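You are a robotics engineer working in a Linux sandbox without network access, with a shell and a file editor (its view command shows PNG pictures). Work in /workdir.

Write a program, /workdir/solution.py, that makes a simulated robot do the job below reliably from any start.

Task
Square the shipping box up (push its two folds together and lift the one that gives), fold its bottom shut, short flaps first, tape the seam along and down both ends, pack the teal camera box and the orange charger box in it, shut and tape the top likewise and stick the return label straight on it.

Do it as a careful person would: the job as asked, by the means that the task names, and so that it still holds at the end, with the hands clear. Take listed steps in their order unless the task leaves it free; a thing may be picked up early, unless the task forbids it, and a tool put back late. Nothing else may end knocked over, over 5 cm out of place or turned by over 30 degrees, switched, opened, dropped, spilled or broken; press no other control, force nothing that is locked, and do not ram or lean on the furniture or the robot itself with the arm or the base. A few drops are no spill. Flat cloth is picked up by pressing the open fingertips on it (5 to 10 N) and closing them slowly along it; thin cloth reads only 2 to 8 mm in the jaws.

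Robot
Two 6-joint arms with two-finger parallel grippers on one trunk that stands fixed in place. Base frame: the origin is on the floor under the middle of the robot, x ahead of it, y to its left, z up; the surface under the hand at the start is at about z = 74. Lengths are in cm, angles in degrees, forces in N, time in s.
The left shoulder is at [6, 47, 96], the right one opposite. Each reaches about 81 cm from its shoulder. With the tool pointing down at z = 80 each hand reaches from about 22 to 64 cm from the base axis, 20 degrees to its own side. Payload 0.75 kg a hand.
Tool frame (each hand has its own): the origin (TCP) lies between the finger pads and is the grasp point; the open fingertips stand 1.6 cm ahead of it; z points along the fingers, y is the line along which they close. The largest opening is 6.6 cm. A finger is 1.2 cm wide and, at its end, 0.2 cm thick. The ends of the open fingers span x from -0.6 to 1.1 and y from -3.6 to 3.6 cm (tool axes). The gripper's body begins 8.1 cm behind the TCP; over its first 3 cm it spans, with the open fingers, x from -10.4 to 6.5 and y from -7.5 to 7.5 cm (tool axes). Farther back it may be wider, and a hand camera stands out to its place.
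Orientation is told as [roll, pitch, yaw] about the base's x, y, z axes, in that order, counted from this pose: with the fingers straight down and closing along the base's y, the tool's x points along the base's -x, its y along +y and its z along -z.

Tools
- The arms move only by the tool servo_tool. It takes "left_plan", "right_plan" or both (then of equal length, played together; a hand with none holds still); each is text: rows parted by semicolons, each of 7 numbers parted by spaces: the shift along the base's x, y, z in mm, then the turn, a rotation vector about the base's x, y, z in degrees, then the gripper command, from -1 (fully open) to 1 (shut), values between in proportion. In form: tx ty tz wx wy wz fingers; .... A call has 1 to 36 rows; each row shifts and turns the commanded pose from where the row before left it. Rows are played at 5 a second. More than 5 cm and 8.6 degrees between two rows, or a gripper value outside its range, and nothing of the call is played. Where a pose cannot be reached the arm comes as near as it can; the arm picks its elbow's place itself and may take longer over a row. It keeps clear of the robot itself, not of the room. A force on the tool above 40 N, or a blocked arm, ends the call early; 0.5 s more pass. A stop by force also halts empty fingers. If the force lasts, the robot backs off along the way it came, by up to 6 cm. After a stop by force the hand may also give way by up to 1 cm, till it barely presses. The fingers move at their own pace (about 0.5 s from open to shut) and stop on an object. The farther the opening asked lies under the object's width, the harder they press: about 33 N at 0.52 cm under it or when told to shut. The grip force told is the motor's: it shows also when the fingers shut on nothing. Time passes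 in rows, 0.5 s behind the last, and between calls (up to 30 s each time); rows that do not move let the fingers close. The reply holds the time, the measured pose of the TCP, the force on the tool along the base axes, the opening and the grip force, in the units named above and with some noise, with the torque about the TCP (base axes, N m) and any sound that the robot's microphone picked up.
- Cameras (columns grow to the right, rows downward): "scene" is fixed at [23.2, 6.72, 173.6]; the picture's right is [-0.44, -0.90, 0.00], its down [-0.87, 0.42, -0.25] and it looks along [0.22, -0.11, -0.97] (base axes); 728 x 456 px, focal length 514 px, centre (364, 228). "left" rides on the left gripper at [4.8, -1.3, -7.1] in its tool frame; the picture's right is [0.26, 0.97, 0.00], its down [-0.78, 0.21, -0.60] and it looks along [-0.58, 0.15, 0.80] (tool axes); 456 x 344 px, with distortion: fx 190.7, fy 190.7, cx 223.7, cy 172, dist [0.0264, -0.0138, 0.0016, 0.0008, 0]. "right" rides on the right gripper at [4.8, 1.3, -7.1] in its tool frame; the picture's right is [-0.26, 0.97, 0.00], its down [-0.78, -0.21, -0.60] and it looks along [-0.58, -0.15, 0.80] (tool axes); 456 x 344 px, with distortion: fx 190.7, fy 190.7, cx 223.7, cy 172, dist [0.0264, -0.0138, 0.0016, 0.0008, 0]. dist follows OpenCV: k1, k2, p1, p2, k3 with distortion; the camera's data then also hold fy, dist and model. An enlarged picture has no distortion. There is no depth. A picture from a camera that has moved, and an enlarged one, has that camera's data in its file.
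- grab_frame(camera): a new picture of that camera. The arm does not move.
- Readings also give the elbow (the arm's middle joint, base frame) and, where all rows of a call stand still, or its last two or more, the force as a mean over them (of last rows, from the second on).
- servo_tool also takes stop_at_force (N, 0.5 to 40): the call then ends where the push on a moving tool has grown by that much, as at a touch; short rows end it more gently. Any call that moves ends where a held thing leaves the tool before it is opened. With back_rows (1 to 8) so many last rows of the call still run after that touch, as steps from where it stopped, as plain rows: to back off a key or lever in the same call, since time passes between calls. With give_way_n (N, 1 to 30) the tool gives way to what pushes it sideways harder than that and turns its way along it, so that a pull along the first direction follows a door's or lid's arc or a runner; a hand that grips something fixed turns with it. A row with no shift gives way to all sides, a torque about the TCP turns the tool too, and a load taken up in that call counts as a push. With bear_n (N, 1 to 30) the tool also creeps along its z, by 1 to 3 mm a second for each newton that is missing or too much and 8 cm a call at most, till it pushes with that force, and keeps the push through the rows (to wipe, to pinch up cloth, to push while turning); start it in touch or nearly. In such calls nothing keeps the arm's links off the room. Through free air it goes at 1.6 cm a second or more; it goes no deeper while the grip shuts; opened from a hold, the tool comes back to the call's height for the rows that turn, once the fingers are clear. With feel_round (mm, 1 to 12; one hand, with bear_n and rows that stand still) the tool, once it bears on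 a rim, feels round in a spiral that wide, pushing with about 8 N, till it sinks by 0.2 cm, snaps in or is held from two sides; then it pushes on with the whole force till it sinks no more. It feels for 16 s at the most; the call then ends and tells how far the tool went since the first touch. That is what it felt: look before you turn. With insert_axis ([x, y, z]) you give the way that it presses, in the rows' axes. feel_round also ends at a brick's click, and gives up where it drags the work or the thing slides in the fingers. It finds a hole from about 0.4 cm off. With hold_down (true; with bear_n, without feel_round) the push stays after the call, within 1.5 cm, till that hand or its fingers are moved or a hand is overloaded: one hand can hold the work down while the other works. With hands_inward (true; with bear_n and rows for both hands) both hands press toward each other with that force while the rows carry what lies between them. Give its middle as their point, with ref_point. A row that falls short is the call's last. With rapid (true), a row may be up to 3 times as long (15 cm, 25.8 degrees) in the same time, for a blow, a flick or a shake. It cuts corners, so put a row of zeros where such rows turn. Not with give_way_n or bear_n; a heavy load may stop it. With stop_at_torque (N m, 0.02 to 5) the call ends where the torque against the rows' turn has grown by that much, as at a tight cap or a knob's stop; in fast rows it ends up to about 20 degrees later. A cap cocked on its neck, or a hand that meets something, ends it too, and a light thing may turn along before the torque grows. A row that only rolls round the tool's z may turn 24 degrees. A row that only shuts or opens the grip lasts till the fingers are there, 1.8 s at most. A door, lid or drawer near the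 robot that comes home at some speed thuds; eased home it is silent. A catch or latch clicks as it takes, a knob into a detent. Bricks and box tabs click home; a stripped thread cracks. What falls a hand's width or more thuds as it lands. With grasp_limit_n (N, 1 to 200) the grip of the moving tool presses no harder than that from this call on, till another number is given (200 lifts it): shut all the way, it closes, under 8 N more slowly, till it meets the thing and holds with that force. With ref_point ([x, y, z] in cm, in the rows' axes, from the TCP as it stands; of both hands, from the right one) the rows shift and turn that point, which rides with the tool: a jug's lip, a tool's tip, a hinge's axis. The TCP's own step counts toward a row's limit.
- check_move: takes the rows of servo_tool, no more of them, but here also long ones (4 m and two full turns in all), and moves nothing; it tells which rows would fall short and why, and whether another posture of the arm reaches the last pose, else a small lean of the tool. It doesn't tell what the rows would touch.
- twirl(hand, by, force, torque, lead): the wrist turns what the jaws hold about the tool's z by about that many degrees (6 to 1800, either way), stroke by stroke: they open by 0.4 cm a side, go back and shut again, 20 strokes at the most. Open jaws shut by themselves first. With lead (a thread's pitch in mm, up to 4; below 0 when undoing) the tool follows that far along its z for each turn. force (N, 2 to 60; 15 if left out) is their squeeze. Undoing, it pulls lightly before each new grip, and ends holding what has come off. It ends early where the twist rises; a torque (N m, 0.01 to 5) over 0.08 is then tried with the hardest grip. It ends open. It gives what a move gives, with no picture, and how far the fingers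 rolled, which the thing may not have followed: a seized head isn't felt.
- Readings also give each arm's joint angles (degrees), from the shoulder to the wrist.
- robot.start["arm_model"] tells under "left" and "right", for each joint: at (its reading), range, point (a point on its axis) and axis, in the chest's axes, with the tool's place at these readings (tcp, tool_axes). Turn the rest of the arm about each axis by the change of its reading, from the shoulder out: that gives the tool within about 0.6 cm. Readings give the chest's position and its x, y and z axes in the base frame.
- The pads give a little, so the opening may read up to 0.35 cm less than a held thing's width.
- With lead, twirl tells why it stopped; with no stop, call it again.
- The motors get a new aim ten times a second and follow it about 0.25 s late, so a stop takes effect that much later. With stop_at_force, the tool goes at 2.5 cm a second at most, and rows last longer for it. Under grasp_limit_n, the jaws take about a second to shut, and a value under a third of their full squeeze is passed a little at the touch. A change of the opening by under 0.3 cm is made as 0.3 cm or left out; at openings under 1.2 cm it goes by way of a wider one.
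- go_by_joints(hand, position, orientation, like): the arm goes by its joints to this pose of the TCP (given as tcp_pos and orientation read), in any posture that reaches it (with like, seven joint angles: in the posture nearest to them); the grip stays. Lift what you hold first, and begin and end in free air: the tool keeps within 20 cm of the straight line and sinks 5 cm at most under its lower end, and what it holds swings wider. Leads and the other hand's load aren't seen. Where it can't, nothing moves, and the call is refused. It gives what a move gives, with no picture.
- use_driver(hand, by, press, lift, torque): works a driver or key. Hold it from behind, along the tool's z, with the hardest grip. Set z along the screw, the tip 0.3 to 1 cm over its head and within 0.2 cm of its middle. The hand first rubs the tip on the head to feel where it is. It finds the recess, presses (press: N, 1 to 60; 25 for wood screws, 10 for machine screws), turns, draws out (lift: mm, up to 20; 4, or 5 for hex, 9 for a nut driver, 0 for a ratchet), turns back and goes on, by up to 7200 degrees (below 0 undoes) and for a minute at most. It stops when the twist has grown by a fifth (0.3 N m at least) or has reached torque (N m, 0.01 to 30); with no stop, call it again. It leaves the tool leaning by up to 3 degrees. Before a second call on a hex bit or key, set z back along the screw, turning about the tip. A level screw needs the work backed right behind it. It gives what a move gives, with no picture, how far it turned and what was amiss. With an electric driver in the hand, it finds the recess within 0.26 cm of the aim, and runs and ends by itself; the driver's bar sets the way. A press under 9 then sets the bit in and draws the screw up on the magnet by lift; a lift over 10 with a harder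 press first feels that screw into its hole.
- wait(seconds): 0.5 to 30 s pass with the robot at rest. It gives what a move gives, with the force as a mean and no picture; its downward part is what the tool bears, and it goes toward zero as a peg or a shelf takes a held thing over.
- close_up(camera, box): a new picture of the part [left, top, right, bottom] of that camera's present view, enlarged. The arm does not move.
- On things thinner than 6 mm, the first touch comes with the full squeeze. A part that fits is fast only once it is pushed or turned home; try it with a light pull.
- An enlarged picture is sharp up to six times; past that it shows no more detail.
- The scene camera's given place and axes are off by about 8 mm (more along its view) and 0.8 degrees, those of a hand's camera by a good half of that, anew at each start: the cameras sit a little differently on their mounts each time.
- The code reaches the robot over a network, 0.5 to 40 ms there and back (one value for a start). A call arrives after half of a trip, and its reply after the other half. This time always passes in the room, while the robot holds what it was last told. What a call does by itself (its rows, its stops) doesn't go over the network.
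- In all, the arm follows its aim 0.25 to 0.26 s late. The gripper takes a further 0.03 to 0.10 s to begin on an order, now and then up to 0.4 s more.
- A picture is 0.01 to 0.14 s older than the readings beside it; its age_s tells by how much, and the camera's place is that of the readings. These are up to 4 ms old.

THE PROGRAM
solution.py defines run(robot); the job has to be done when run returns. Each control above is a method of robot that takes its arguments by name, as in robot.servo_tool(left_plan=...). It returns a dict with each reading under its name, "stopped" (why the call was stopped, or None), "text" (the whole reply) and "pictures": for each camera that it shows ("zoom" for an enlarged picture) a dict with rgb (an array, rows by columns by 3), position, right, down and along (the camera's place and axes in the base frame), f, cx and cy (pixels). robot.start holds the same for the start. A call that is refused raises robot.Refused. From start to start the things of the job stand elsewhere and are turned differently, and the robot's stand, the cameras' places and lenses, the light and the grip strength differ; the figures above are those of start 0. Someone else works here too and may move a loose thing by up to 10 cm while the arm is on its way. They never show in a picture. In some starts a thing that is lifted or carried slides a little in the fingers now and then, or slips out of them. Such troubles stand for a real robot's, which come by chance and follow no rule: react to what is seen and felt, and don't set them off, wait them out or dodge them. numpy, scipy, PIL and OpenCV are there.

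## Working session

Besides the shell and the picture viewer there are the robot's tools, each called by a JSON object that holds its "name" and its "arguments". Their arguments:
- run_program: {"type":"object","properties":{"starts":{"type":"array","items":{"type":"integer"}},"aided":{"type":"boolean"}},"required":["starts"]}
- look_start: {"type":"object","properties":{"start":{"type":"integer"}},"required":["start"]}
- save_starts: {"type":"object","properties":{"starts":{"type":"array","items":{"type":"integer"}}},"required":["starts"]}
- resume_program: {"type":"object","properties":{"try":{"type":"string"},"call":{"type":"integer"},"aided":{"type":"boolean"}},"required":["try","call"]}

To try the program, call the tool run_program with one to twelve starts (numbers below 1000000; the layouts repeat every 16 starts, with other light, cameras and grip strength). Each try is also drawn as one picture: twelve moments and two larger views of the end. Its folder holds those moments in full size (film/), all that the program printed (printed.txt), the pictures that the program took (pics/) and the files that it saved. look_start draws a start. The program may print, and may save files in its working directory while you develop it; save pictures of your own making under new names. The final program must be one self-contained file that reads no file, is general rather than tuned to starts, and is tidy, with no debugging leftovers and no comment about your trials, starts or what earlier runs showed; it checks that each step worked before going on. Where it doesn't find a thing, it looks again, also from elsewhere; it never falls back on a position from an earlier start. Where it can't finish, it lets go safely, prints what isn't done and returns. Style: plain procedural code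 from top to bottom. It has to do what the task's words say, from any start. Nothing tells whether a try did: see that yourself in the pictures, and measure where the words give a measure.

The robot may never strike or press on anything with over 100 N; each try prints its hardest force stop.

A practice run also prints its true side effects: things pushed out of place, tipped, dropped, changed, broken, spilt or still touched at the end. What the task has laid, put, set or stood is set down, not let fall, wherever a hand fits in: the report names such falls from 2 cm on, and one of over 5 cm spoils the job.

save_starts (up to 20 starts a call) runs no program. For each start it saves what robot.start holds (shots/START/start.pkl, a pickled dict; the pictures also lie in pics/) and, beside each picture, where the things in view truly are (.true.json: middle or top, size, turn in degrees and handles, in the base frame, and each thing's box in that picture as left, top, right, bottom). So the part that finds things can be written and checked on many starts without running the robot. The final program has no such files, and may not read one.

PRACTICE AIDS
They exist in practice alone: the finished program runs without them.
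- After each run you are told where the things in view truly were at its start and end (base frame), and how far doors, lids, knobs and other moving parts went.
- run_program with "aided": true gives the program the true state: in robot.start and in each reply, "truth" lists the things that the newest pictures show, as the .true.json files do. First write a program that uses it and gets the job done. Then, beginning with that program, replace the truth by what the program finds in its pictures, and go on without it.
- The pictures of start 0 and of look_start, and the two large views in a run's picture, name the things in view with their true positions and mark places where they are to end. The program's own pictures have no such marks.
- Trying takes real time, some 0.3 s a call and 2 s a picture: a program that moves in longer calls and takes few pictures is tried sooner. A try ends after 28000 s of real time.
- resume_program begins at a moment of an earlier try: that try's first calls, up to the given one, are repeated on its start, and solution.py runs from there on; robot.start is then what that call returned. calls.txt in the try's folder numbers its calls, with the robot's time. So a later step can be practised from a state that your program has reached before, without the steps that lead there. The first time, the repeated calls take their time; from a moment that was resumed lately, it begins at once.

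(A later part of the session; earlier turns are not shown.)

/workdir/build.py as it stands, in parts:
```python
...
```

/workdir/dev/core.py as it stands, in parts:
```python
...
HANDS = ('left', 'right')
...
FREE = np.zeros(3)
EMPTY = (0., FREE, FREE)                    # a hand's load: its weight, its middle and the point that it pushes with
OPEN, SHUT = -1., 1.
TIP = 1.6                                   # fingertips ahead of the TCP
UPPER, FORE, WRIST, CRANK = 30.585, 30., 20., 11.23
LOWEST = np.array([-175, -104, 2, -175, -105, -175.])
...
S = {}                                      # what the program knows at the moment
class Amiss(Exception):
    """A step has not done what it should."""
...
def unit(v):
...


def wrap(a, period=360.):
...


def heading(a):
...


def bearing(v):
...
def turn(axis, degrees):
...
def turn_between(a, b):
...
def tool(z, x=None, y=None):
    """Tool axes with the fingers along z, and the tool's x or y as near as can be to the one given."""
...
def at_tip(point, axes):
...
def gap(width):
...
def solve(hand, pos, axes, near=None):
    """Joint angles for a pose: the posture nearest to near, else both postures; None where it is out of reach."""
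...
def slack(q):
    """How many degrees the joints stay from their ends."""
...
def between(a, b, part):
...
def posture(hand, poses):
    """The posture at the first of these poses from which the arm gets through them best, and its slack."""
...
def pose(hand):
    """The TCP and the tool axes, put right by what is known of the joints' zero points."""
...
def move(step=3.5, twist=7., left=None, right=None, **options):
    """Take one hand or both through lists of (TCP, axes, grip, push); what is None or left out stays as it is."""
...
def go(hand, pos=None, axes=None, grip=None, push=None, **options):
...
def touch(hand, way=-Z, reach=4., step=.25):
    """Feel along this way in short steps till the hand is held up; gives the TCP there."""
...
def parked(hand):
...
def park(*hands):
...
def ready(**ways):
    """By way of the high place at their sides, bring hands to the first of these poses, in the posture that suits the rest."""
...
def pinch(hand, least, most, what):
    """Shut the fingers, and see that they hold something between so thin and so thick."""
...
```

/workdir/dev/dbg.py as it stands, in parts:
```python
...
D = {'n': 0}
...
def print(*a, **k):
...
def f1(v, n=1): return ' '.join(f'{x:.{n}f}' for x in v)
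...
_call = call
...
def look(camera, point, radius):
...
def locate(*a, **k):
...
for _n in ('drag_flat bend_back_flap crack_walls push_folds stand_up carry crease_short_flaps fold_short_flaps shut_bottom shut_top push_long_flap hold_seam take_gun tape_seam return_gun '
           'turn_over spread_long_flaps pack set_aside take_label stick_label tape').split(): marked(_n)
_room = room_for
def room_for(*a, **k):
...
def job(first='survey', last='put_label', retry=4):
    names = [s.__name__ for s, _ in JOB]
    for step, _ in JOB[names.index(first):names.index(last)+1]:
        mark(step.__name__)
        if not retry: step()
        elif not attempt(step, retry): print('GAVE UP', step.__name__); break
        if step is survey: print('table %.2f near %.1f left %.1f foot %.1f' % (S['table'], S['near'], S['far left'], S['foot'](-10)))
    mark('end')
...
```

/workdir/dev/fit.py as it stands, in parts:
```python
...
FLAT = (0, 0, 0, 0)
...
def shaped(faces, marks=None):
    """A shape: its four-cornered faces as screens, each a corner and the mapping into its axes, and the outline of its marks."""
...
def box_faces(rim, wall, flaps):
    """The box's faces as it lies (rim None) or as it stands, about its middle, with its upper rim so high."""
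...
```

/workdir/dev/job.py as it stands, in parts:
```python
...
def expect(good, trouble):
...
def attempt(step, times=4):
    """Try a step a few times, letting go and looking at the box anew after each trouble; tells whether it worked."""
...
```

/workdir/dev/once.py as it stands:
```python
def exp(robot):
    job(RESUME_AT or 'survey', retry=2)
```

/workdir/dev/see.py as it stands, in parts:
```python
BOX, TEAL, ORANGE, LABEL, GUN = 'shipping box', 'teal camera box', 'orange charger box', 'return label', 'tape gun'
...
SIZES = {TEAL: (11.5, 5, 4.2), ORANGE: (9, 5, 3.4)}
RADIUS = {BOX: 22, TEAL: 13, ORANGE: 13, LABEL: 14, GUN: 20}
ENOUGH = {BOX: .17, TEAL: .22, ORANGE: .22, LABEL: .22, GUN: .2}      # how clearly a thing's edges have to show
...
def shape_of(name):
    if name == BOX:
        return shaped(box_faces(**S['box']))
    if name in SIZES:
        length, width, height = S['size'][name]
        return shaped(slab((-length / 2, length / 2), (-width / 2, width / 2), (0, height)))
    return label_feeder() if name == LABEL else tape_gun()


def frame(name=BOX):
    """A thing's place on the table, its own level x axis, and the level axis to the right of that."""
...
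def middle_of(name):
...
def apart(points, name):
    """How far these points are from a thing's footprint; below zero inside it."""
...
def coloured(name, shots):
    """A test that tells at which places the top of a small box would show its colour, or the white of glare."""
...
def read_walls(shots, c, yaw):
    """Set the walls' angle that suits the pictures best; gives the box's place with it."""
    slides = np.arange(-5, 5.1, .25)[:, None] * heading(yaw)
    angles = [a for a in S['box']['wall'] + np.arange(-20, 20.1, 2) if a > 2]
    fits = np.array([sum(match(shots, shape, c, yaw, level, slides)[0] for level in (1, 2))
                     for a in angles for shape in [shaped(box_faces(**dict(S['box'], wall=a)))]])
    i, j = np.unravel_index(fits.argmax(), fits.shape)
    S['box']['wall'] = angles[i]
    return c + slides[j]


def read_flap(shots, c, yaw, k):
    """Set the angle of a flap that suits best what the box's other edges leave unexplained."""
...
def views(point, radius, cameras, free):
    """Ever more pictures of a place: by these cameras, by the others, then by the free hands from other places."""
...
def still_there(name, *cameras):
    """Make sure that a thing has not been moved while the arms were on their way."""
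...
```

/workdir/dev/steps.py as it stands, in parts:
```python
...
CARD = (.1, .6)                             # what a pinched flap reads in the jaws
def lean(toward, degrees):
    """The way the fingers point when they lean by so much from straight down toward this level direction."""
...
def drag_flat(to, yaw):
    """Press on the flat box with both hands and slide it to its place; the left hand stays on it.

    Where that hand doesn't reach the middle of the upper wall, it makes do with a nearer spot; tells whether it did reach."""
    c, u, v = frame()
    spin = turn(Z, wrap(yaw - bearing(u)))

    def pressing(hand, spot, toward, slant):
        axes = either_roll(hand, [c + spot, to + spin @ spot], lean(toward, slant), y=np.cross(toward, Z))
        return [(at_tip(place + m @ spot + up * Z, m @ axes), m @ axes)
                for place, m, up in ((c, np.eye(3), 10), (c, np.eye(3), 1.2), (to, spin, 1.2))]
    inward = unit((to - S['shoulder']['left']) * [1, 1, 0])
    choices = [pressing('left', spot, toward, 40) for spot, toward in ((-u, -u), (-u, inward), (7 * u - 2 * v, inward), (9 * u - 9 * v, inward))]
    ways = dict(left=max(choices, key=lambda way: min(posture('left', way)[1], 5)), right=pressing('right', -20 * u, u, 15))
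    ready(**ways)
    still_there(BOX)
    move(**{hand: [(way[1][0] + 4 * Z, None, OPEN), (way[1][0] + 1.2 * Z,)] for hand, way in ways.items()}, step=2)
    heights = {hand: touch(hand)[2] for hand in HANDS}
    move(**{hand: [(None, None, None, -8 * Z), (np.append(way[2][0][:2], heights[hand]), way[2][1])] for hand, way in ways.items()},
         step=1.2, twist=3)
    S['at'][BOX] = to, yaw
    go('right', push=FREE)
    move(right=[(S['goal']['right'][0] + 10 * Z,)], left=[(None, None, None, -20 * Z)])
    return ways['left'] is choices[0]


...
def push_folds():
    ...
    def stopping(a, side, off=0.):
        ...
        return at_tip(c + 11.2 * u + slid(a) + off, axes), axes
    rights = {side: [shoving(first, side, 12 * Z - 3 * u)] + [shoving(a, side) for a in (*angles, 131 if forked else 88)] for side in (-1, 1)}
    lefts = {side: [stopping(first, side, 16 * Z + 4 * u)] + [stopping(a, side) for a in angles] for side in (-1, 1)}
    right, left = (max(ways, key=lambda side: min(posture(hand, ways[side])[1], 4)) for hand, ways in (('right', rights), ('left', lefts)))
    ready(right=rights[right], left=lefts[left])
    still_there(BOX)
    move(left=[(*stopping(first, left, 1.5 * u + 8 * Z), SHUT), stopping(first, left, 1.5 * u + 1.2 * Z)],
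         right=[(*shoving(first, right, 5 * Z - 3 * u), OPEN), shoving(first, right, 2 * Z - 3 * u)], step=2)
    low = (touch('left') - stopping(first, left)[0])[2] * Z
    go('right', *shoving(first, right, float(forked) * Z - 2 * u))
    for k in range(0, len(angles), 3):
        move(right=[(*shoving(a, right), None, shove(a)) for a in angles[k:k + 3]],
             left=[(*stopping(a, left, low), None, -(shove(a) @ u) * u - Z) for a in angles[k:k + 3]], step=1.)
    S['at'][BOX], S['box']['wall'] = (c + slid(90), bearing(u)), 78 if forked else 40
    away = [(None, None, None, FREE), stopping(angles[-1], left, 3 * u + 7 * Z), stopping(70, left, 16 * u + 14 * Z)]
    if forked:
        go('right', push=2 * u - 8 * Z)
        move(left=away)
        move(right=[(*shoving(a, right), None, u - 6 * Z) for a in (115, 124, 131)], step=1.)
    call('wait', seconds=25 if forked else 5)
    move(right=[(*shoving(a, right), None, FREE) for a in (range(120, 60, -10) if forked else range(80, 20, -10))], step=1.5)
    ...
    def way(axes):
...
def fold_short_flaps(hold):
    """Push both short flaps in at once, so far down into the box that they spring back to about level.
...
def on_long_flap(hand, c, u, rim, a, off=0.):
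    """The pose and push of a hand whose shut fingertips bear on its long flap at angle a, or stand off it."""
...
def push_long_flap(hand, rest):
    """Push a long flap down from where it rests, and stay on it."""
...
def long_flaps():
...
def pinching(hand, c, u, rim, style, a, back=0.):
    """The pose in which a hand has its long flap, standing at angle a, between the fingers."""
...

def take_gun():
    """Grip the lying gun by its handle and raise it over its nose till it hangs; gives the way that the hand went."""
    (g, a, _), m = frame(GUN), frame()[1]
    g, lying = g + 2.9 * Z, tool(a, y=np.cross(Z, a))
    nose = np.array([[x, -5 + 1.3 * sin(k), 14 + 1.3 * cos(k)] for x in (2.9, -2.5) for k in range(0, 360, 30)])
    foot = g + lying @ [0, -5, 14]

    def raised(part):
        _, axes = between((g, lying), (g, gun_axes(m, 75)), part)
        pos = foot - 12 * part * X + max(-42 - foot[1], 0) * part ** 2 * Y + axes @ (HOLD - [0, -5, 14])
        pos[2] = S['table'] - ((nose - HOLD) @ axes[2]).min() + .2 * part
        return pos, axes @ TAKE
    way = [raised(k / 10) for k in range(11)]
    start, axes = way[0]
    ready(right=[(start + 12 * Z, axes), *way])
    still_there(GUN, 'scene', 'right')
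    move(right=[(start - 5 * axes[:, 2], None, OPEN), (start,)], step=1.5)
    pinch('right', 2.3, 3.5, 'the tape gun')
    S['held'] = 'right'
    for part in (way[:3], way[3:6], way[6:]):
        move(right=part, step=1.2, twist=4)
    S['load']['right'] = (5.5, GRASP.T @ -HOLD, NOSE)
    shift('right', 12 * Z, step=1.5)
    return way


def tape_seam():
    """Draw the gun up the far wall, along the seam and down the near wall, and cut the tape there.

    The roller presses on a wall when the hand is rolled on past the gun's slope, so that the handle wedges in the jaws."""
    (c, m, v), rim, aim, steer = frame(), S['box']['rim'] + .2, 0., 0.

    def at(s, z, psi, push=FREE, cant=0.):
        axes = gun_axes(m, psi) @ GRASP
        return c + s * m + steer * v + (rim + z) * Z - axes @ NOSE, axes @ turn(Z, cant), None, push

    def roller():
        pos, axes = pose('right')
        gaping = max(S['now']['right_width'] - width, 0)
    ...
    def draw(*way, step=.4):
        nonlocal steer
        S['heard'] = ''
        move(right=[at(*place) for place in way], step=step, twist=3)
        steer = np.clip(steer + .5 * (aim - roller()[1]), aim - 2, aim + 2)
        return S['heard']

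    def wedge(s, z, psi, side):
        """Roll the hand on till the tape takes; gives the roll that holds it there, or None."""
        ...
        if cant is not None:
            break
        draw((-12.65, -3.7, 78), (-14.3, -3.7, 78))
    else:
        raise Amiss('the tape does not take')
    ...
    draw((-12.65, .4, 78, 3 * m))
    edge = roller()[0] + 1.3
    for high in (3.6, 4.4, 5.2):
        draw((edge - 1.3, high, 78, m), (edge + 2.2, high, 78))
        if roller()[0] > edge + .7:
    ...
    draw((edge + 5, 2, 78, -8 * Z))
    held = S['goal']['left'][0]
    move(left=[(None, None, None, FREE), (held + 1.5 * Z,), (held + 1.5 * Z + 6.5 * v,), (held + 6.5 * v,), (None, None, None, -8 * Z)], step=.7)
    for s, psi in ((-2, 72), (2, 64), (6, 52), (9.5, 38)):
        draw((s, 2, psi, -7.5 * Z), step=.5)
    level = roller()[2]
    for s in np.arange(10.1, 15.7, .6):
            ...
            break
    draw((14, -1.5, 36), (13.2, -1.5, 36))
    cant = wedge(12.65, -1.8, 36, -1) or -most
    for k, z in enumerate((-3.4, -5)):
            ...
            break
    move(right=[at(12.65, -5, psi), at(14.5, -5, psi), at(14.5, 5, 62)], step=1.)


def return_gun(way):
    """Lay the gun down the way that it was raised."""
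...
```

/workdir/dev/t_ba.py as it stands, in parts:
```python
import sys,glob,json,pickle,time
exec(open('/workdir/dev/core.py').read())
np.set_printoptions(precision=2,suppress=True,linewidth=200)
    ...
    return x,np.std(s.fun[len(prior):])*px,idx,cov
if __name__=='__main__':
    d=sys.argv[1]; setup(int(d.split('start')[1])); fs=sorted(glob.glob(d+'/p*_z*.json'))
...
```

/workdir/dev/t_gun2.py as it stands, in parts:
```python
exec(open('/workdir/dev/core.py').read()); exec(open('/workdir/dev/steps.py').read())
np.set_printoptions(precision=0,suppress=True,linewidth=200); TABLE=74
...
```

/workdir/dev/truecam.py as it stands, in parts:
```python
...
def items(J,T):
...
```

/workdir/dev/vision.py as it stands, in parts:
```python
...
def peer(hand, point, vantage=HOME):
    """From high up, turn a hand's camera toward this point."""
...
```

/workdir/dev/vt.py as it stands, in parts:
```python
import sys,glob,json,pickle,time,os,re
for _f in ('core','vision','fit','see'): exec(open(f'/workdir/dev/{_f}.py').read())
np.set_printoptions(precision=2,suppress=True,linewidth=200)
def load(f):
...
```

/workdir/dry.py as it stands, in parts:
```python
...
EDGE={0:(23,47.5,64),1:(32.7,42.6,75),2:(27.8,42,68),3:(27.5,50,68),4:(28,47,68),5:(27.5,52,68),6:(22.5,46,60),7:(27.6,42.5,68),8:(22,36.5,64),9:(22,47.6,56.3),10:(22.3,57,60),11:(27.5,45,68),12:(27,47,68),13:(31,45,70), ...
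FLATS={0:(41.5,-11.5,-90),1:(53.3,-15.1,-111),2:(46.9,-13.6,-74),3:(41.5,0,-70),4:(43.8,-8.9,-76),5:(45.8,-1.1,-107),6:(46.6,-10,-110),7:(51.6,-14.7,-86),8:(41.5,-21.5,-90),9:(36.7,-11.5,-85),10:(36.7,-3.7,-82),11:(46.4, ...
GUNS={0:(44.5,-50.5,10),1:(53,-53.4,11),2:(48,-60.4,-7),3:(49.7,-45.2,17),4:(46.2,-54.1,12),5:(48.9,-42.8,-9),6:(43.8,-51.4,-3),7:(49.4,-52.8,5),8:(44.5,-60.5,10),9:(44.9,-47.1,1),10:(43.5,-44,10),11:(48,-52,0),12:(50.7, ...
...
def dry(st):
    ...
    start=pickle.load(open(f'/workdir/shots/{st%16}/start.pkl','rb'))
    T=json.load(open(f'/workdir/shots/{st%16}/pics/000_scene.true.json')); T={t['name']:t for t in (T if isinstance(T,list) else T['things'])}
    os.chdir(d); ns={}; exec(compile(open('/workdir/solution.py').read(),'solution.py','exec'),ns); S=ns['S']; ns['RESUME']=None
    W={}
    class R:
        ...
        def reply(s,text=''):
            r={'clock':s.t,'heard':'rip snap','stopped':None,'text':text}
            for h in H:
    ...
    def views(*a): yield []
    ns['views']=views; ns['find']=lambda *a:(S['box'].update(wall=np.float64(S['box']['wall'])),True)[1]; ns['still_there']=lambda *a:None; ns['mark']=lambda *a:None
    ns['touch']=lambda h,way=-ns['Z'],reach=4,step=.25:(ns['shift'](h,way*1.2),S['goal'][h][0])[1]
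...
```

```bash
cd /workdir; python3 dev/sub.py core <<'E'
def trace(hand, poses, q):
    """The least slack of the joints, and of the hand to the robot's own base, on the way through these poses from posture q."""
    least = slack(q)
    for a, b in zip(poses, poses[1:]):
        count = 1 + int(max(np.linalg.norm(b[0] - a[0]) / 3, np.linalg.norm(turn_between(a[1], b[1])) / 8))
        for k in range(count):
            pos, axes = between(a, b, (k + 1) / count)
            q, last = solve(hand, pos, axes, q), q
            if q is None:
                return -99.
            x, _, z = (pos + BULK @ axes.T).T
            least = min(least, slack(q), 45 - np.abs(q - last).max(), 4 * np.maximum(x - 17.5, z - 82.5).min())
    return least


def let_go(*hands):
    """Set down what is held, draw the hands back and up from the work, and park them."""
    hands, ways = hands or HANDS, {}
    for hand in hands:
        if S['held'] == hand:
            if S['now'][hand + '_width'] > 1:
                go(hand, push=FREE)
                touch(hand, reach=30, step=.7)
            S['held'], S['load'][hand] = None, EMPTY
        if not parked(hand):
            (pos, axes), width = pose(hand), S['now'][hand + '_width']
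            back = pos - 5 * axes[:, 2] + Z
            ways[hand] = [(pos, axes, gap(min(width + 1.5, 6.6)) if width > .1 else None, FREE)] * 3 + [(back,), (back + 7 * Z,)]
    if ways:
        move(**ways, step=1.5)
    park(*hands)
E
python3 - <<'E'
import re
p='/workdir/dev/core.py'; s=open(p).read()
s=s.replace("UPPER, FORE, WRIST, CRANK =","BULK = np.array([(-10.4, 0, -8.1), (-10.4, 0, -11.1), (6.5, 0, -8.1), (0, 7.5, -9.6), (0, -7.5, -9.6), (0, 0, -20)])    # the hand's outline\nUPPER, FORE, WRIST, CRANK =")
open(p,'w').write(s)
p='/workdir/dev/steps.py'; s=open(p).read()
s=s.replace("low = (touch('left') - stopping(first, left)[0])[2] * Z","low = ((touch('left') - stopping(first, left)[0])[2] + (0 if forked else .25)) * Z")
s=s.replace("-(shove(a) @ u) * u - Z) for a","-(shove(a) @ u) * u - forked * Z) for a")
open(p,'w').write(s)
p='/workdir/dev/see.py'; s=open(p).read()
s=s.replace("return shaped(box_faces(**S['box']))","return box_shape(**S['box'])")
s=s.replace("for shape in [shaped(box_faces(**dict(S['box'], wall=a)))]","for shape in [box_shape(**dict(S['box'], wall=a))]")
open(p,'w').write(s)
E
python3 dev/sub.py fit <<'E'
def box_shape(rim, wall, flaps):
    """The box's shape; on the shaded walls of the standing box, the crease of a flap that isn't bent hardly shows and is left out."""
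    faces = box_faces(rim, wall, flaps)
    screens, points, ways = shaped(faces)
    shown = np.ones(len(points), bool)
    for face, angle in zip(faces[4:], (*flaps, *FLAT)):
        if rim and abs(angle) < 25:
            shown &= np.linalg.norm(np.cross(points - face[0], unit(face[1] - face[0])), axis=1) > .1
    return screens, points[shown], ways[shown]
E
python3 dev/sub.py see <<'E'
def find(name, shots, reach, turns, flaps=None):
    """Look for a thing in these pictures, near where it should be; tells whether it shows clearly.

    With flaps, the angles of the box's walls and of these of its flaps are read, too."""
    before = dict(S['box'])
    for wall in (before['wall'], *((65, 115) if before['rim'] else (5, 40, 80)))[:1 if flaps is None else 9]:
        S['box'] = dict(before, wall=wall)
        c, yaw, clear, seen = locate(shots, shape_of(name), *S['at'][name], reach, turns, coloured(name, shots) if name in SIZES else None)
        if flaps is not None:
            for _ in range(2):
                c, yaw, *_ = locate(shots, shape_of(name), read_walls(shots, c, yaw), yaw, 1, 4)
            for k in flaps:
                if k % 2 == 0 or max(S['box']['flaps'][::2]) < 35:
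                    read_flap(shots, c, yaw, k)
            c, yaw, clear, seen = locate(shots, shape_of(name), c, yaw, 1, 2)
        if clear > ENOUGH[name] and seen * len(shots) > .55:
            S['at'][name] = c, yaw
            S['found'].add(name)
            return True
    S['box'] = before
    return False


def see(name, cameras=('scene',), free=(), reach=11.5, turns=25, flaps=None):
    """Find a thing anew; those of the cameras that ride on free hands are first turned toward it."""
    point = middle_of(name)
    for hand in free:
        if hand in cameras:
            peer(hand, point)
    for k, shots in enumerate(views(point, RADIUS[name], cameras, free)):
        if find(name, shots, reach + 2 * k, min(turns * (1 + k), max(turns, 90)), flaps):
            return frame(name)
    raise Amiss('the %s is not to be seen' % name)


def see_box(free=HANDS):
    """Find the box and how its walls and flaps stand; the flap that a hand is holding down is taken to be shut."""
    flaps = (2,) if not S['box']['rim'] else (0, 2, 1, 3) if free == HANDS else (0,)
    return see(BOX, ('scene', *free), free, flaps=flaps)


def follow(name, *cameras):
    """Take up a small shift of a thing that the hands are working on, if the pictures show it."""
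    shots = list(filter(None, [look(camera, middle_of(name), RADIUS[name]) for camera in cameras]))
    if shots:
        find(name, shots, 3, 6)
    return frame(name)
E
python3 dev/sub.py steps <<'E'
def hold_seam():
    """Move the left fingertips onto the seam, where they hold both long flaps, and take the right hand away."""
    S['box']['flaps'] = (90, 90, 90, 90)
    c, u, v = frame()
    for _ in range(3):
        here, spot = S['goal']['left'][0], on_long_flap('left', c, u, S['box']['rim'], 90)[0] - 4.2 * v
        if abs((spot - here) @ v) > .7:
            move(left=[(None, None, None, FREE), (here + 1.7 * Z,), (spot + 1.7 * Z,), (spot,), (None, None, None, -12 * Z)], step=.7)
            c, u, v = follow(BOX, 'scene')
    here = S['goal']['right'][0]
    move(right=[(None, None, None, FREE), (here + 2 * Z,), (here + 10 * Z - 8 * v,)], step=2)


def shut_bottom(to, yaw):
    """Crease and fold the long flaps of the light, empty box one after the other, while the other hand holds it."""
    angles = long_flaps()
    most = {hand: a for hand, a in dict(left=-5, right=38).items() if angles[hand] < a - 20}
    at = most and pinch_long_flaps(most, *((to, yaw) if len(most) == 2 else S['at'][BOX]))
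    for hand in HANDS[::-1]:
        rest = angles[hand]
        if hand in most:
            rest = .55 * most[hand] + .45 * rest
            move(**{hand: [at(hand, a) for a in np.linspace(angles[hand], most[hand], 7)]}, step=.6, twist=4)
            move(**{hand: [at(hand, rest), *[(None, None, gap(4.5))] * 3, at(hand, rest, 7)]}, step=1.5, twist=5)
        push_long_flap(hand, rest)
    hold_seam()


def shut_top():
    """Fold the short flaps in, and the right long flap onto the one that the left hand holds; then the left long flap."""
    angles = long_flaps()
    if angles['right'] < 35:
        fold_short_flaps(True)
    push_long_flap('right', angles['right'])
    if not parked('left'):
        pos, axes = S['goal']['left']
        move(left=[(None, None, None, FREE), (pos - 5 * axes[:, 2] + Z,), (pos - 12 * axes[:, 2] + 4 * Z,)], step=1.)
    push_long_flap('left', angles['left'])
    hold_seam()


def pinch_long_flaps(then, to, yaw):
    """Pinch long flaps and slide the box to its place, ready to bend them to these angles.

    Gives a function for a hand's pose there, with its flap at some angle."""
    (c, u, _), rim, angles = frame(), S['box']['rim'], long_flaps()
    styles, ways, spin = {}, {}, wrap(yaw - bearing(u))
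    for hand in then:
        choices = {style: [pinching(hand, c, u, rim, style, angles[hand], 7)]
                   + [pinching(hand, c + (to - c) * part, turn(Z, spin * part) @ u, rim + up, style, angles[hand])
                      for part, up in ((0, 0), (0, .5), (.5, .5), (1, .5), (1, 0))]
                   + [pinching(hand, to, heading(yaw), rim, style, a) for a in np.linspace(angles[hand], then[hand], 5)]
                   for style in ((1, 28), (-1, 28), (1, 12), (-1, 12))}
        styles[hand] = max(choices, key=lambda style: posture(hand, choices[style])[1])
        ways[hand] = choices[styles[hand]]
    ready(**ways)
    still_there(BOX)
    move(**{hand: [(None, None, OPEN), way[1]] for hand, way in ways.items()}, step=2)
    move(**{hand: [(None, None, SHUT)] * 4 for hand in ways})
    for hand in ways:
        pinch(hand, *CARD, 'a long flap')
    if len(ways) == 2:
        move(**{hand: way[2:6] for hand, way in ways.items()}, step=.7, twist=3)
    S['at'][BOX] = to, yaw
    return lambda hand, a, back=0.: pinching(hand, to, heading(yaw), rim, styles[hand], a, back)
E
cat dev/sub.py; grep -n "angles=\|see_box(" dev/job.py dev/steps.py dev/see.py dev/dbg.py | grep -v "see_box()"
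```

```text
import re,sys
def sub(path,new):
    s=open(path).read()
    for f in re.findall(r'^def .*?(?=^def |\Z)',new,re.S|re.M):
        name=re.match(r'def (\w+)',f).group(1)
        m=re.search(r'^def '+name+r'\(.*?(?=^def |^# ---|\Z)',s,re.S|re.M)
        s=s[:m.start()]+f.strip('\n')+'\n\n\n'+s[m.end():] if m else s.rstrip('\n')+'\n\n\n'+f.strip('\n')+'\n'
    open(path,'w').write(s.rstrip('\n')+'\n')
sub('/workdir/dev/'+sys.argv[1]+'.py',sys.stdin.read())
dev/job.py:67:            see_box(free=('right',))
dev/job.py:116:    see_box(free=('right',))
dev/see.py:136:def see_box(free=HANDS):
```

```bash
cd /workdir; for r in $(grep -l snap runs/*/data.jsonl | tail -6); do echo $r; python3 - $r <<'E'
import sys,json
out=[]
for l in open(sys.argv[1]):
    j=json.loads(l); h=j['r'].get('heard')
    if h: out.append(f"{j['n']}:{h}")
print(' '.join(out)[:700])
E
done; ls runs | tail -30 | tr '\n' ' '
```

```text
runs/078_start3/data.jsonl
222:snap
runs/080_start3/data.jsonl
212:rip 214:rip 216:rip 220:rip 222:rip, rip 225:rip, rip 227:rip, rip 229:rip, rip 231:rip, rip 237:rip 257:snap
runs/081_start3/data.jsonl
237:rip 255:rip 259:rip 269:snap
runs/086_start3/data.jsonl
213:rip 219:rip 221:rip 225:rip 242:snap, rip 258:rip 266:snap
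runs/087_start3/data.jsonl
213:rip 219:rip 221:rip 227:rip 229:rip 232:rip, rip 234:rip, rip 236:rip, rip 238:rip, rip 244:rip 266:rip 268:rip 276:snap
runs/099_start3/data.jsonl
441:rip 447:rip, rip 455:rip 457:rip 460:rip, rip 462:rip, rip 464:rip, rip 466:rip, rip 468:rip 484:rip 486:rip 488:snap, rip 492:snap
108_start0 108_start1 108_start10 108_start12 108_start14 108_start2 108_start4 108_start5 108_start6 108_start7 108_start8 108_start9 109_start0 109_start3 109_start4 109_start7 110_start0 110_start11 110_start14 110_start3 110_start4 110_start7 111_start11 111_start14 111_start3 111_start4 112_start11 112_start14 112_start3 112_start4 
```

```bash
cd /workdir; python3 - <<'E'
p='/workdir/dev/steps.py'; s=open(p).read()
s=s.replace('''        S['heard'] = ''
        move(right=[at(*place) for place in way], step=step, twist=3)
        steer = np.clip(steer + .5 * (aim - roller()[1]), aim - 2, aim + 2)
        return S['heard']
''','''        S['heard'] = ''
        move(right=[at(*place) for place in way], step=step, twist=3)
        steer = np.clip(steer + .5 * (aim - roller()[1]), aim - 2, aim + 2)
        sounds[-1] += S['heard']
        return S['heard']
''')
s=s.replace("(c, m, v), rim, aim, steer = frame(), S['box']['rim'] + .2, 0., 0.","(c, m, v), rim, aim, steer, sounds = frame(), S['box']['rim'] + .2, 0., 0., ['']")
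s=s.replace("    edge = roller()[0] + 1.3\n","    edge = roller()[0] + 1.3\n    sounds.append('')\n")
s=s.replace('''    held = S['goal']['left'][0]
    move(left=[(None, None, None, FREE), (held + 1.5 * Z,), (held + 1.5 * Z + 6.5 * v,), (held + 6.5 * v,), (None, None, None, -8 * Z)], step=.7)
''','''    held = S['goal']['left'][0]
    aside = held + (5.7 - (held - c) @ v) * v
    if np.linalg.norm(aside - held) > 2:
        move(left=[(None, None, None, FREE), (held + 1.7 * Z,), (aside + 1.7 * Z,), (aside,), (None, None, None, -8 * Z)], step=.7)
''')
s=s.replace("    draw((14, -1.5, 36), (13.2, -1.5, 36))\n","    sounds.append('')\n    draw((14, -1.5, 36), (13.2, -1.5, 36))\n")
s=s.replace("    move(right=[at(12.65, -5, psi), at(14.5, -5, psi), at(14.5, 5, 62)], step=1.)\n","""    move(right=[at(12.65, -5, psi), at(14.5, -5, psi), at(14.5, 5, 62)], step=1.)
    S['sounds'] = sounds
    return 'snap' not in sounds[0] + sounds[1] and sounds[1].count('rip') >= 6 and 'rip' in sounds[2]
""")
s=s.replace('''"""Draw the gun up the far wall, along the seam and down the near wall, and cut the tape there.
''','''"""Draw the gun up the far wall, along the seam and down the near wall; tells whether the tape ran all the way.
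''')
s=s.replace('''def take_gun():
    """Grip the lying gun by its handle and raise it over its nose till it hangs; gives the way that the hand went."""
    (g, a, _), m = frame(GUN), frame()[1]''','''def take_gun():
    """Grip the lying gun by its handle and raise it over its nose till it hangs; gives the way that the hand went."""
    (g, a, _), m = see(GUN, ('scene', 'right'), ('right',)), frame()[1]''')
open(p,'w').write(s)
p='/workdir/dev/dbg.py'; s=open(p).read()
s=s.replace("_room = room_for","""_tape_seam = tape_seam
def tape_seam():
    ok = _tape_seam(); print(f"[{D['n']}] tape", ok, [(x.count('rip'), x.count('snap')) for x in S['sounds']], 'grip %.0f' % S['now']['right_grasp_force']); return ok
_room = room_for""")
s=s.replace("        elif not attempt(step, retry): print('GAVE UP', step.__name__); break","        elif not attempt(step, retry): print('GAVE UP', step.__name__); break")
s=s.replace("'turn_over spread_long_flaps pack set_aside take_label stick_label tape'","'turn_over spread_long_flaps pack set_aside take_label stick_label tape'")
open(p,'w').write(s)
E
python3 dev/sub.py job <<'E'
def tape():
    """With the left hand on the shut flaps, fetch the gun, tape the seam and put the gun back."""
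    see_box(free=('right',))
    expect(long_flaps()['right'] >= 75, 'the long flaps are not shut')
    for tries in range(3):
        try:
            way = take_gun()
            break
        except Amiss as trouble:
            print('Trouble:', trouble)
            let_go('right')
    else:
        raise Amiss('the tape gun cannot be taken')
    try:
        taped = tape_seam() or tape_seam()
    finally:
        if S['held']:
            return_gun(way)
    move(left=[(None, None, None, FREE), (S['goal']['left'][0] + 4 * Z + 4 * frame()[2],)])
    see_box()
    expect(taped, 'the tape has not run all the way')
    expect(min(long_flaps().values()) >= 78, 'the tape does not hold the flaps')
E
python3 build.py dev/once.py; ./d 3 4 8 9 15 0
```

```text
 3 t=442  File "solution.py", line 958, in follow  shots = list(filter(None, [look(camera, middle_of(name), RADIUS[name]) for camera in cameras]))  File "solution.py", line 1817, in look  shot = _look(camera, point, radius)  File "solution.py", line 439, in look  picture = call('close_up', camera=camera, box=[int(k) for k in np.round([*(pixel - half), *(pixel + half)])])['pictures']['zoom']  KeyError: 'pictures'   
 4 t=458  File "solution.py", line 958, in follow  shots = list(filter(None, [look(camera, middle_of(name), RADIUS[name]) for camera in cameras]))  File "solution.py", line 1817, in look  shot = _look(camera, point, radius)  File "solution.py", line 439, in look  picture = call('close_up', camera=camera, box=[int(k) for k in np.round([*(pixel - half), *(pixel + half)])])['pictures']['zoom']  KeyError: 'pictures'   
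 8 t=520  File "solution.py", line 958, in follow  shots = list(filter(None, [look(camera, middle_of(name), RADIUS[name]) for camera in cameras]))  File "solution.py", line 1817, in look  shot = _look(camera, point, radius)  File "solution.py", line 439, in look  picture = call('close_up', camera=camera, box=[int(k) for k in np.round([*(pixel - half), *(pixel + half)])])['pictures']['zoom']  KeyError: 'pictures'  crack_walls/bend_back_flap: R body 16.7; crack_walls: R body 17.7; push_folds: left fast -36.2; stand_up: right LIMIT3 -22.7; see_box/see/peer: right LIMIT3 -29.5;  
 9 t=459  File "solution.py", line 958, in follow  shots = list(filter(None, [look(camera, middle_of(name), RADIUS[name]) for camera in cameras]))  File "solution.py", line 1817, in look  shot = _look(camera, point, radius)  File "solution.py", line 439, in look  picture = call('close_up', camera=camera, box=[int(k) for k in np.round([*(pixel - half), *(pixel + half)])])['pictures']['zoom']  KeyError: 'pictures'  crack_walls/bend_back_flap: R body 15.3; crack_walls: R body 16.7; push_folds: L label 0.7; stand_up: right LIMIT5 -2.6 
 15 t=467  File "solution.py", line 958, in follow  shots = list(filter(None, [look(camera, middle_of(name), RADIUS[name]) for camera in cameras]))  File "solution.py", line 1817, in look  shot = _look(camera, point, radius)  File "solution.py", line 439, in look  picture = call('close_up', camera=camera, box=[int(k) for k in np.round([*(pixel - half), *(pixel + half)])])['pictures']['zoom']  KeyError: 'pictures'  crack_walls/bend_back_flap: R body 16.6; crack_walls: R body 17.7;  
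 0 t=498  File "solution.py", line 958, in follow  shots = list(filter(None, [look(camera, middle_of(name), RADIUS[name]) for camera in cameras]))  File "solution.py", line 1817, in look  shot = _look(camera, point, radius)  File "solution.py", line 439, in look  picture = call('close_up', camera=camera, box=[int(k) for k in np.round([*(pixel - half), *(pixel + half)])])['pictures']['zoom']  KeyError: 'pictures'  crack_walls/bend_back_flap: R body 17.6; push_folds: L label 0.5;  
```

```bash
cd /workdir; sed -i "s/ns\['still_there'\]=lambda \*a:None;/ns['still_there']=lambda *a:None; ns['follow']=lambda n,*a:ns['frame'](n);/" dry.py; (V=1 python3 dry.py 8 9 > /tmp/d1.txt &  V=1 python3 dry.py 15 0 2 > /tmp/d2.txt; wait); cat /tmp/d1.txt /tmp/d2.txt | cut -c1-700
```

```text
== 8 t=914  37.0 -6.5 108 | 38.0 -6.0 90 | 42.0 -6.0 160 | 42.0 -6.0 160 | 42.0 -11.0 174 | 42.0 -11.0 174
  [0] tape False [(8, 8), (17, 17), (5, 5)] grip 30
  [0] tape False [(8, 8), (17, 17), (5, 5)] grip 30
  Trouble: the tape has not run all the way
  [0] tape False [(8, 8), (17, 17), (5, 5)] grip 30
  [0] tape False [(8, 8), (17, 17), (5, 5)] grip 30
  Trouble: the tape has not run all the way
  GAVE UP seal_bottom
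   drag_flat:1005: L table 0.3; let_go:371: L table -0.4; crack_walls/bend_back_flap:1041: R body 16.7; crack_walls:1044: R body 17.7; crack_walls:1056: R body 17.8; push_folds:1099: L table 0.5; push_folds:1105: L table 0.2; push_folds:1105: left fast -36.2; stand_up:1130: right LIMIT3 -21.9; stand_up:1132: right LIMIT3 -21.7; stand_up:1133: right LIMIT3 -21.4; stand_up:1135: right LIMIT3 -22.7; see_box/see/peer:906: right LIMIT3 -29.5; fold_short_flaps:1202: R other arm 2.0
push_folds:1096 L [19.2  9.9  8.2] 0.7
== 9 t=843  39.0 -9.5 96 | 39.0 -6.0 90 | 41.5 -6.0 160 | 41.5 -6.0 160 | 42.0 -11.0 174 | 42.0 -11.0 174
  [0] tape False [(8, 8), (17, 17), (5, 5)] grip 30
  [0] tape False [(8, 8), (17, 17), (5, 5)] grip 30
  Trouble: the tape has not run all the way
  [0] tape False [(8, 8), (17, 17), (5, 5)] grip 30
  [0] tape False [(8, 8), (17, 17), (5, 5)] grip 30
  Trouble: the tape has not run all the way
  GAVE UP seal_bottom
   drag_flat:1005: L table -0.3; crack_walls/bend_back_flap:1041: R body 15.3; crack_walls:1044: R body 17.0; crack_walls:1046: R body 17.6; crack_walls:1056: R body 16.7; push_folds:1096: L label 0.7; push_folds:1099: L table 0.4; push_folds:1105: L table 0.2; stand_up:1128: right LIMIT5 -2.6; stand_up:1129: right LIMIT5 -2.6
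== 15 t=858  41.0 -5.0 96 | 39.0 -6.0 90 | 42.0 -6.0 160 | 42.0 -6.0 160 | 42.0 -11.0 174 | 42.0 -11.0 174
  [0] tape False [(8, 8), (17, 17), (5, 5)] grip 30
  [0] tape False [(8, 8), (17, 17), (5, 5)] grip 30
  Trouble: the tape has not run all the way
  [0] tape False [(8, 8), (17, 17), (5, 5)] grip 30
  [0] tape False [(8, 8), (17, 17), (5, 5)] grip 30
  Trouble: the tape has not run all the way
  GAVE UP seal_bottom
   drag_flat:1005: L table -0.1; crack_walls/bend_back_flap:1041: R body 16.6; crack_walls:1056: R body 17.7; push_folds:1099: L table 0.4; push_folds:1105: L table 0.2; fold_short_flaps:1202: R other arm 2.0
push_folds:1099 L [22.1  8.7  7.9] 0.7
push_folds:1099 L [22.3  8.7  7.7] 0.5
push_folds:1099 L [22.5  8.7  7.4] 0.5
push_folds:1099 L [22.7  8.7  7.2] 0.6
push_folds:1105 L [23.   8.9  7.2] 0.6
push_folds:1105 L [23.3  9.1  7.1] 0.7
== 0 t=889  42.5 -3.0 96 | 39.0 -6.0 90 | 42.0 -6.0 160 | 42.0 -6.0 160 | 42.0 -11.0 174 | 42.0 -11.0 174
  [0] tape False [(8, 8), (17, 17), (5, 5)] grip 30
  [0] tape False [(8, 8), (17, 17), (5, 5)] grip 30
  Trouble: the tape has not run all the way
  [0] tape False [(8, 8), (17, 17), (5, 5)] grip 30
  [0] tape False [(8, 8), (17, 17), (5, 5)] grip 30
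  Trouble: the tape has not run all the way
  GAVE UP seal_bottom
   drag_flat:1005: L table 0.0; let_go:371: L table -0.8; crack_walls/bend_back_flap:1041: R body 17.6; push_folds:1099: L label 0.5; push_folds:1099: L table 0.3; push_folds:1105: L table 0.2; push_folds:1105: L label 0.6; fold_short_flaps:1202: R other arm 2.0
set_aside/move_item:1509 L [28.   6.7  7.8] 0.7
set_aside/move_item:1509 L [28.   6.7  7. ] 0.8
push_folds:1109 L [20.4  9.5  6.5] 0.8
== 2 t=874  40.5 -7.0 102 | 39.0 -6.0 90 | 42.0 -6.0 160 | 42.0 -6.0 160 | 42.0 -11.0 174 | 42.0 -11.0 174
  [0] tape False [(8, 8), (17, 17), (5, 5)] grip 30
  [0] tape False [(8, 8), (17, 17), (5, 5)] grip 30
  Trouble: the tape has not run all the way
  [0] tape False [(8, 8), (17, 17), (5, 5)] grip 30
  [0] tape False [(8, 8), (17, 17), (5, 5)] grip 30
  Trouble: the tape has not run all the way
  GAVE UP seal_bottom
   set_aside/move_item:1509: L label 0.7; drag_flat:1005: L table -0.1; let_go:371: L table -0.1; crack_walls/bend_back_flap:1041: R body 17.4; push_folds:1109: L label 0.8; push_folds:1099: L table 0.4; push_folds:1105: L table 0.2; stand_up:1130: right fast -41.3; fold_short_flaps:1202: R other arm 2.0
```

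```bash
cd /workdir; sed -i "s/'heard':'rip snap'/'heard':'rip'/" dry.py; cat > dev/e49.py <<'E'
def exp(robot):
    park(*HANDS)
    def wedge(x, y, yaw, slant):
        u, v = heading(yaw), heading(yaw - 90)
        axes = tool(lean(v, slant), x=-u); lower = axes[:, 1] * np.sign(-axes[2, 1])
        return at_tip(np.array([x, y, 74.]), axes) - 3.3 * lower, axes
    p, a = wedge(36, -25, 96, 38)
    ready(right=[(p + 12 * Z, a), (p, a)])
    for yaw, slant in ((96, 38), (108, 38), (96, 30), (120, 38)):
        out = ''
        for y in (-15, -22, -28, -35):
            lo, hi = 16., 34.
            for k in range(6):
                x = (lo + hi) / 2; p, a = wedge(x, y, yaw, slant); p0, a0 = S['aim']['right']
                t = _call('check_move', right_plan=' '.join('%.2f' % k for k in (*(10 * (p - p0)), *turn_between(a0, a), -1)))['text']
                bad = 'short' in t and 'no row' not in t.lower() and 'body' in t
                if k == 0 and y == -15: print(t[:300].replace('\n', ' / '))
                if bad: lo = x
                else: hi = x
            p, a = wedge(hi, y, yaw, slant); b = p + BULK @ a.T; b = b[b[:, 2] < 84]
            out += f' y{y}: {hi:.1f} ({f1(b[b[:,0].argmin()])})'
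        print(yaw, slant, out)
E
python3 build.py dev/e49.py
```

```text
(no output)
```

{"name": "run_program", "arguments": {"starts": [9], "aided": true}}

```text
start 9: the program ran to its end; ended at 11 s after 101 calls; force stops 0; side effects: none; picture: runs/113_start9/film.png
truly, at the start (base frame, cm): shipping box middle [36.7, -11.5, 74.2], turned -85.0 degrees; teal camera box middle [40.5, 18.5, 76.1], turned -85.0 degrees; shipping box inside top [32.2, -11.9, 82.3], turned -85.0 degrees; orange charger box middle [29.1, 12.0, 75.7], turned 62.0 degrees; return label middle [50.8, 15.2, 81.5], turned -116.0 degrees; label feeder middle [53.1, 14.0, 77.7], turned -116.0 degrees; shipping box left bottom flap middle [27.7, -9.3, 74.8], turned to 0.0 degrees (shut 90.0, open 0.0); shipping box left wall middle [36.4, -8.5, 74.8], turned to 2.0 degrees (shut 90.0, open 0.0); shipping box front bottom flap middle [27.6, -12.3, 74.2], turned to 0.0 degrees (shut 90.0, open 0.0); shipping box back bottom flap middle [29.0, -28.2, 75.1], turned to 0.0 degrees (shut 90.0, open 0.0); shipping box back wall middle [38.1, -27.4, 75.1], turned to 178.0 degrees (shut 90.0, open 0.0); shipping box left top flap middle [45.1, -7.7, 74.8], turned to 0.0 degrees (shut 90.0, open 0.0); shipping box front top flap middle [45.8, -10.7, 74.2], turned to 0.0 degrees (shut 90.0, open 0.0); shipping box back top flap middle [47.2, -26.6, 75.1], turned to 0.0 degrees (shut 90.0, open 0.0); shipping box leaflet middle [65.9, -16.6, 87.3], turned -90.0 degrees
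truly, at the end (base frame, cm): shipping box middle [36.7, -11.5, 74.2], turned -85.0 degrees; teal camera box middle [40.5, 18.5, 76.1], turned -85.0 degrees; shipping box inside top [32.2, -11.9, 82.3], turned -85.0 degrees; orange charger box middle [29.1, 12.0, 75.7], turned 62.0 degrees; return label middle [50.8, 15.2, 81.5], turned -116.0 degrees; shipping box back wall middle [38.1, -27.4, 75.1], turned to 178.0 degrees (shut 90.0, open 0.0); shipping box back bottom flap middle [29.0, -28.2, 75.1], turned to 0.0 degrees (shut 90.0, open 0.0); shipping box back top flap middle [47.2, -26.6, 75.1], turned to 0.0 degrees (shut 90.0, open 0.0); shipping box front bottom flap middle [27.6, -12.3, 74.2], turned to 0.0 degrees (shut 90.0, open 0.0); shipping box left wall middle [36.4, -8.5, 74.8], turned to 2.0 degrees (shut 90.0, open 0.0); shipping box front top flap middle [45.8, -10.7, 74.2], turned to 0.0 degrees (shut 90.0, open 0.0); shipping box left bottom flap middle [27.7, -9.3, 74.8], turned to 0.0 degrees (shut 90.0, open 0.0); shipping box left top flap middle [45.1, -7.7, 74.8], turned to 0.0 degrees (shut 90.0, open 0.0); red tape gun middle [44.9, -47.1, 76.9], turned 1.0 degrees; shipping box leaflet middle [65.9, -16.6, 87.3], turned -90.0 degrees; label feeder middle [53.1, 14.0, 77.7], turned -116.0 degrees
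truly, parts that move: shipping box left bottom flap turns from 90 (shut) to 0 (open) degrees: 0 at the start, 0 to 0 on the way, 0 at the end; shipping box left wall turns from 90 (shut) to 0 (open) degrees: 2 at the start, 2 to 2 on the way, 2 at the end; shipping box front bottom flap turns from 90 (shut) to 0 (open) degrees: 0 at the start, 0 to 0 on the way, 0 at the end; shipping box back bottom flap turns from 90 (shut) to 0 (open) degrees: 0 at the start, 0 to 0 on the way, 0 at the end; shipping box back wall turns from 90 (shut) to 0 (open) degrees: 178 at the start, 178 to 178 on the way, 178 at the end; shipping box left top flap turns from 90 (shut) to 0 (open) degrees: 0 at the start, 0 to 0 on the way, 0 at the end; shipping box front top flap turns from 90 (shut) to 0 (open) degrees: 0 at the start, 0 to 0 on the way, 0 at the end; shipping box back top flap turns from 90 (shut) to 0 (open) degrees: 0 at the start, 0 to 0 on the way, 0 at the end
```

```bash
cd /workdir; ./l 113 400
```

```text
== 113_start9
right hand would fall short: row 1 (row 1: the arm would meet the robot's body; short by 5.1 cm and 0.0 degrees; no clear posture reaches the last pose from here; it does with the tool turned by [-3.0, 30.0, 0.0] degrees about the base axes)
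96 38  y-15: 28.1 (17.9 -16.1 80.2) y-22: 28.1 (17.9 -23.1 80.2) y-28: 28.1 (17.9 -29.1 80.2) y-35: 28.1 (17.9 -36.1 80.2)
right hand would fall short: row 1 (row 1: the arm would meet the robot's body; short by 5.3 cm and 3.0 degrees; no clear posture reaches the last pose from here; it does with the tool turned by [-9.0, 29.0, 0.0] degrees about the base axes)
108 38  y-15: 28.1 (18.4 -18.2 80.2) y-22: 28.1 (18.4 -25.2 80.2) y-28: 28.1 (18.4 -31.2 80.2) y-35: 28.1 (18.4 -38.2 80.2)
right hand would fall short: row 1 (row 1: the arm would meet the robot's body; short by 3.7 cm and 1.0 degrees; no clear posture reaches the last pose from here; it does with the tool turned by [-21.0, 19.0, -11.0] degrees about the base axes)
96 30  y-15: 27.2 (18.1 -16.0 81.6) y-22: 27.2 (18.1 -23.0 81.6) y-28: 27.2 (18.1 -29.0 81.6) y-35: 27.2 (18.1 -36.0 81.6)
right hand would fall short: row 1 (row 1: the arm would meet the robot's body; short by 5.0 cm and 6.0 degrees; no clear posture reaches the last pose from here; it does with the tool turned by [-15.0, 26.0, 0.0] degrees about the base axes)
120 38  y-15: 27.5 (18.7 -20.1 80.2) y-22: 27.5 (18.7 -27.1 80.2) y-28: 27.5 (18.7 -33.1 80.2) y-35: 27.2 (18.4 -40.1 80.2)
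real 14
```

```bash
cd /workdir; cat > dev/t_room.py <<'E'
import json,re
src=open('/workdir/dry.py').read(); exec(src[src.index('EDGE='):src.index("H=(")])
for _f in ('core','vision','fit','see','steps','job'): exec(open(f'/workdir/dev/{_f}.py').read())
def setup(st):
    T=json.load(open(f'/workdir/shots/{st%16}/pics/000_scene.true.json')); T={t['name']:t for t in (T if isinstance(T,list) else T['things'])}
    P=lambda x,y,*_:np.array([x,y,74.]); e,l,f=EDGE[st%16]; tt=lambda n,a=0:(P(*T[n]['centre']),T[n]['yaw']+a)
    S.update(table=74.,found=set(),size=dict(SIZES),box=dict(rim=None,wall=3.2,flaps=(0,0,0,0)),foot=np.poly1d([0,f]),near=e,shoulder=dict(left=np.array([6,47,96.]),right=np.array([6,-47,96.])))
    S['at']={BOX:(P(*FLATS[st%16]),FLATS[st%16][2]+180),GUN:(P(*GUNS[st%16]),GUNS[st%16][2]),LABEL:tt(LABEL,90),TEAL:tt(TEAL),ORANGE:tt(ORANGE)}
def lacks(c,yaw,clear,borne,wrists=()):
    at = lambda points: c + np.reshape(points, (-1, 3)) @ [heading(yaw), heading(yaw - 90), Z]
    x, y, z = (at(clear) - S['table'] * Z).T
    L=(x + 1.5 - S['foot'](y) - .7 * z, (2 - apart(at(clear), LABEL)) * (z < 9), (1.5 - apart(at(clear), GUN)) * (z < 7),(21 - x) * (z < 10), S['near'] + 1 - at(borne)[..., 0], np.linalg.norm(at(wrists) - S['shoulder']['left'], axis=-1) - 57)
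    return '%.1f %.1f %d '%(*c[:2],yaw)+' '.join('%s%.1f'%(n,l.max()) for n,l in zip(('foot','feed','gun','body','edge','wrist'),L) if l.max(initial=0)>.2)
if __name__=='__main__':
  corners=[(11, 13.1, 0), (11, 6, 0), (2, 13.1, 0), (-27, 13.1, 0)]
  A=dict(clear=corners+[(-16,-22,5)],borne=[(-16,-14.3,0)],wrists=[(9.4,-5.4,18.3)])
  B=dict(clear=corners+[(-30.5,0,0),(19,5.5,7),(25,1,3),(-11,-28,5)],borne=[(-16,-5,0)],wrists=[(12.9,0,17.7)])
  AB={k:A[k]+B[k] for k in A}
  for st in range(16):
    setup(st); print(st,S['at'][LABEL][0][:2].round(0),' | '.join(lacks(*room_for((43.5,-3),(96,90,102,108,84),**K),**K) for K in (A,B,AB)))
E
python3 dev/t_room.py
```

```text
0 [54. 18.] 43.5 -3.0 96  | 44.5 -4.0 102 foot0.4 body1.6 | 44.5 -4.0 102 foot0.4 body1.6
1 [65. 12.] 44.5 -3.0 102  | 44.5 -3.0 108  | 44.5 -3.0 108 
2 [52. 15.] 41.5 -7.0 96  | 44.5 -10.0 108  | 43.5 -9.0 108 feed0.3 body0.7
3 [61. 30.] 43.5 -3.0 96  | 48.0 -3.0 96  | 48.0 -3.0 96 
4 [58. 17.] 43.5 -4.0 96  | 46.5 -5.0 102  | 46.5 -5.0 102 
5 [62. 22.] 43.5 -3.0 96  | 48.0 -3.0 96  | 48.0 -3.0 96 
6 [58. 19.] 42.5 -3.0 96  | 43.5 -3.0 96 foot0.9 body4.2 | 43.5 -3.0 96 foot0.9 body4.2
7 [61. 14.] 43.0 -5.0 96  | 44.0 -1.5 108 body0.2 | 44.0 -1.5 108 body0.2
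8 [54.  8.] 37.0 -6.5 108  | 49.5 3.0 90 feed1.5 | 49.5 3.0 90 feed1.5
9 [51. 15.] 43.0 -7.0 90 foot1.3 | 41.0 -10.5 90 body8.0 | 41.0 -10.5 90 body8.0
10 [58. 27.] 42.5 -3.0 96  | 45.5 -3.0 90 body3.5 | 45.5 -3.0 90 body3.5
11 [59. 12.] 40.5 -3.0 102  | 44.5 -10.0 108  | 47.5 -7.5 96 feed0.3 wrist1.0
12 [62. 21.] 43.5 -3.0 96  | 48.0 -3.0 96  | 48.0 -3.0 96 
13 [61. 14.] 43.0 -3.0 102  | 44.0 -3.0 108 body0.2 | 44.0 -3.0 108 body0.2
14 [57. 24.] 43.5 -3.0 96  | 48.0 -3.5 96  | 48.0 -3.5 96 
15 [52. 19.] 42.5 -3.0 96  | 43.0 -9.0 96 foot0.4 body4.7 | 43.0 -9.0 96 foot0.4 body4.7
```

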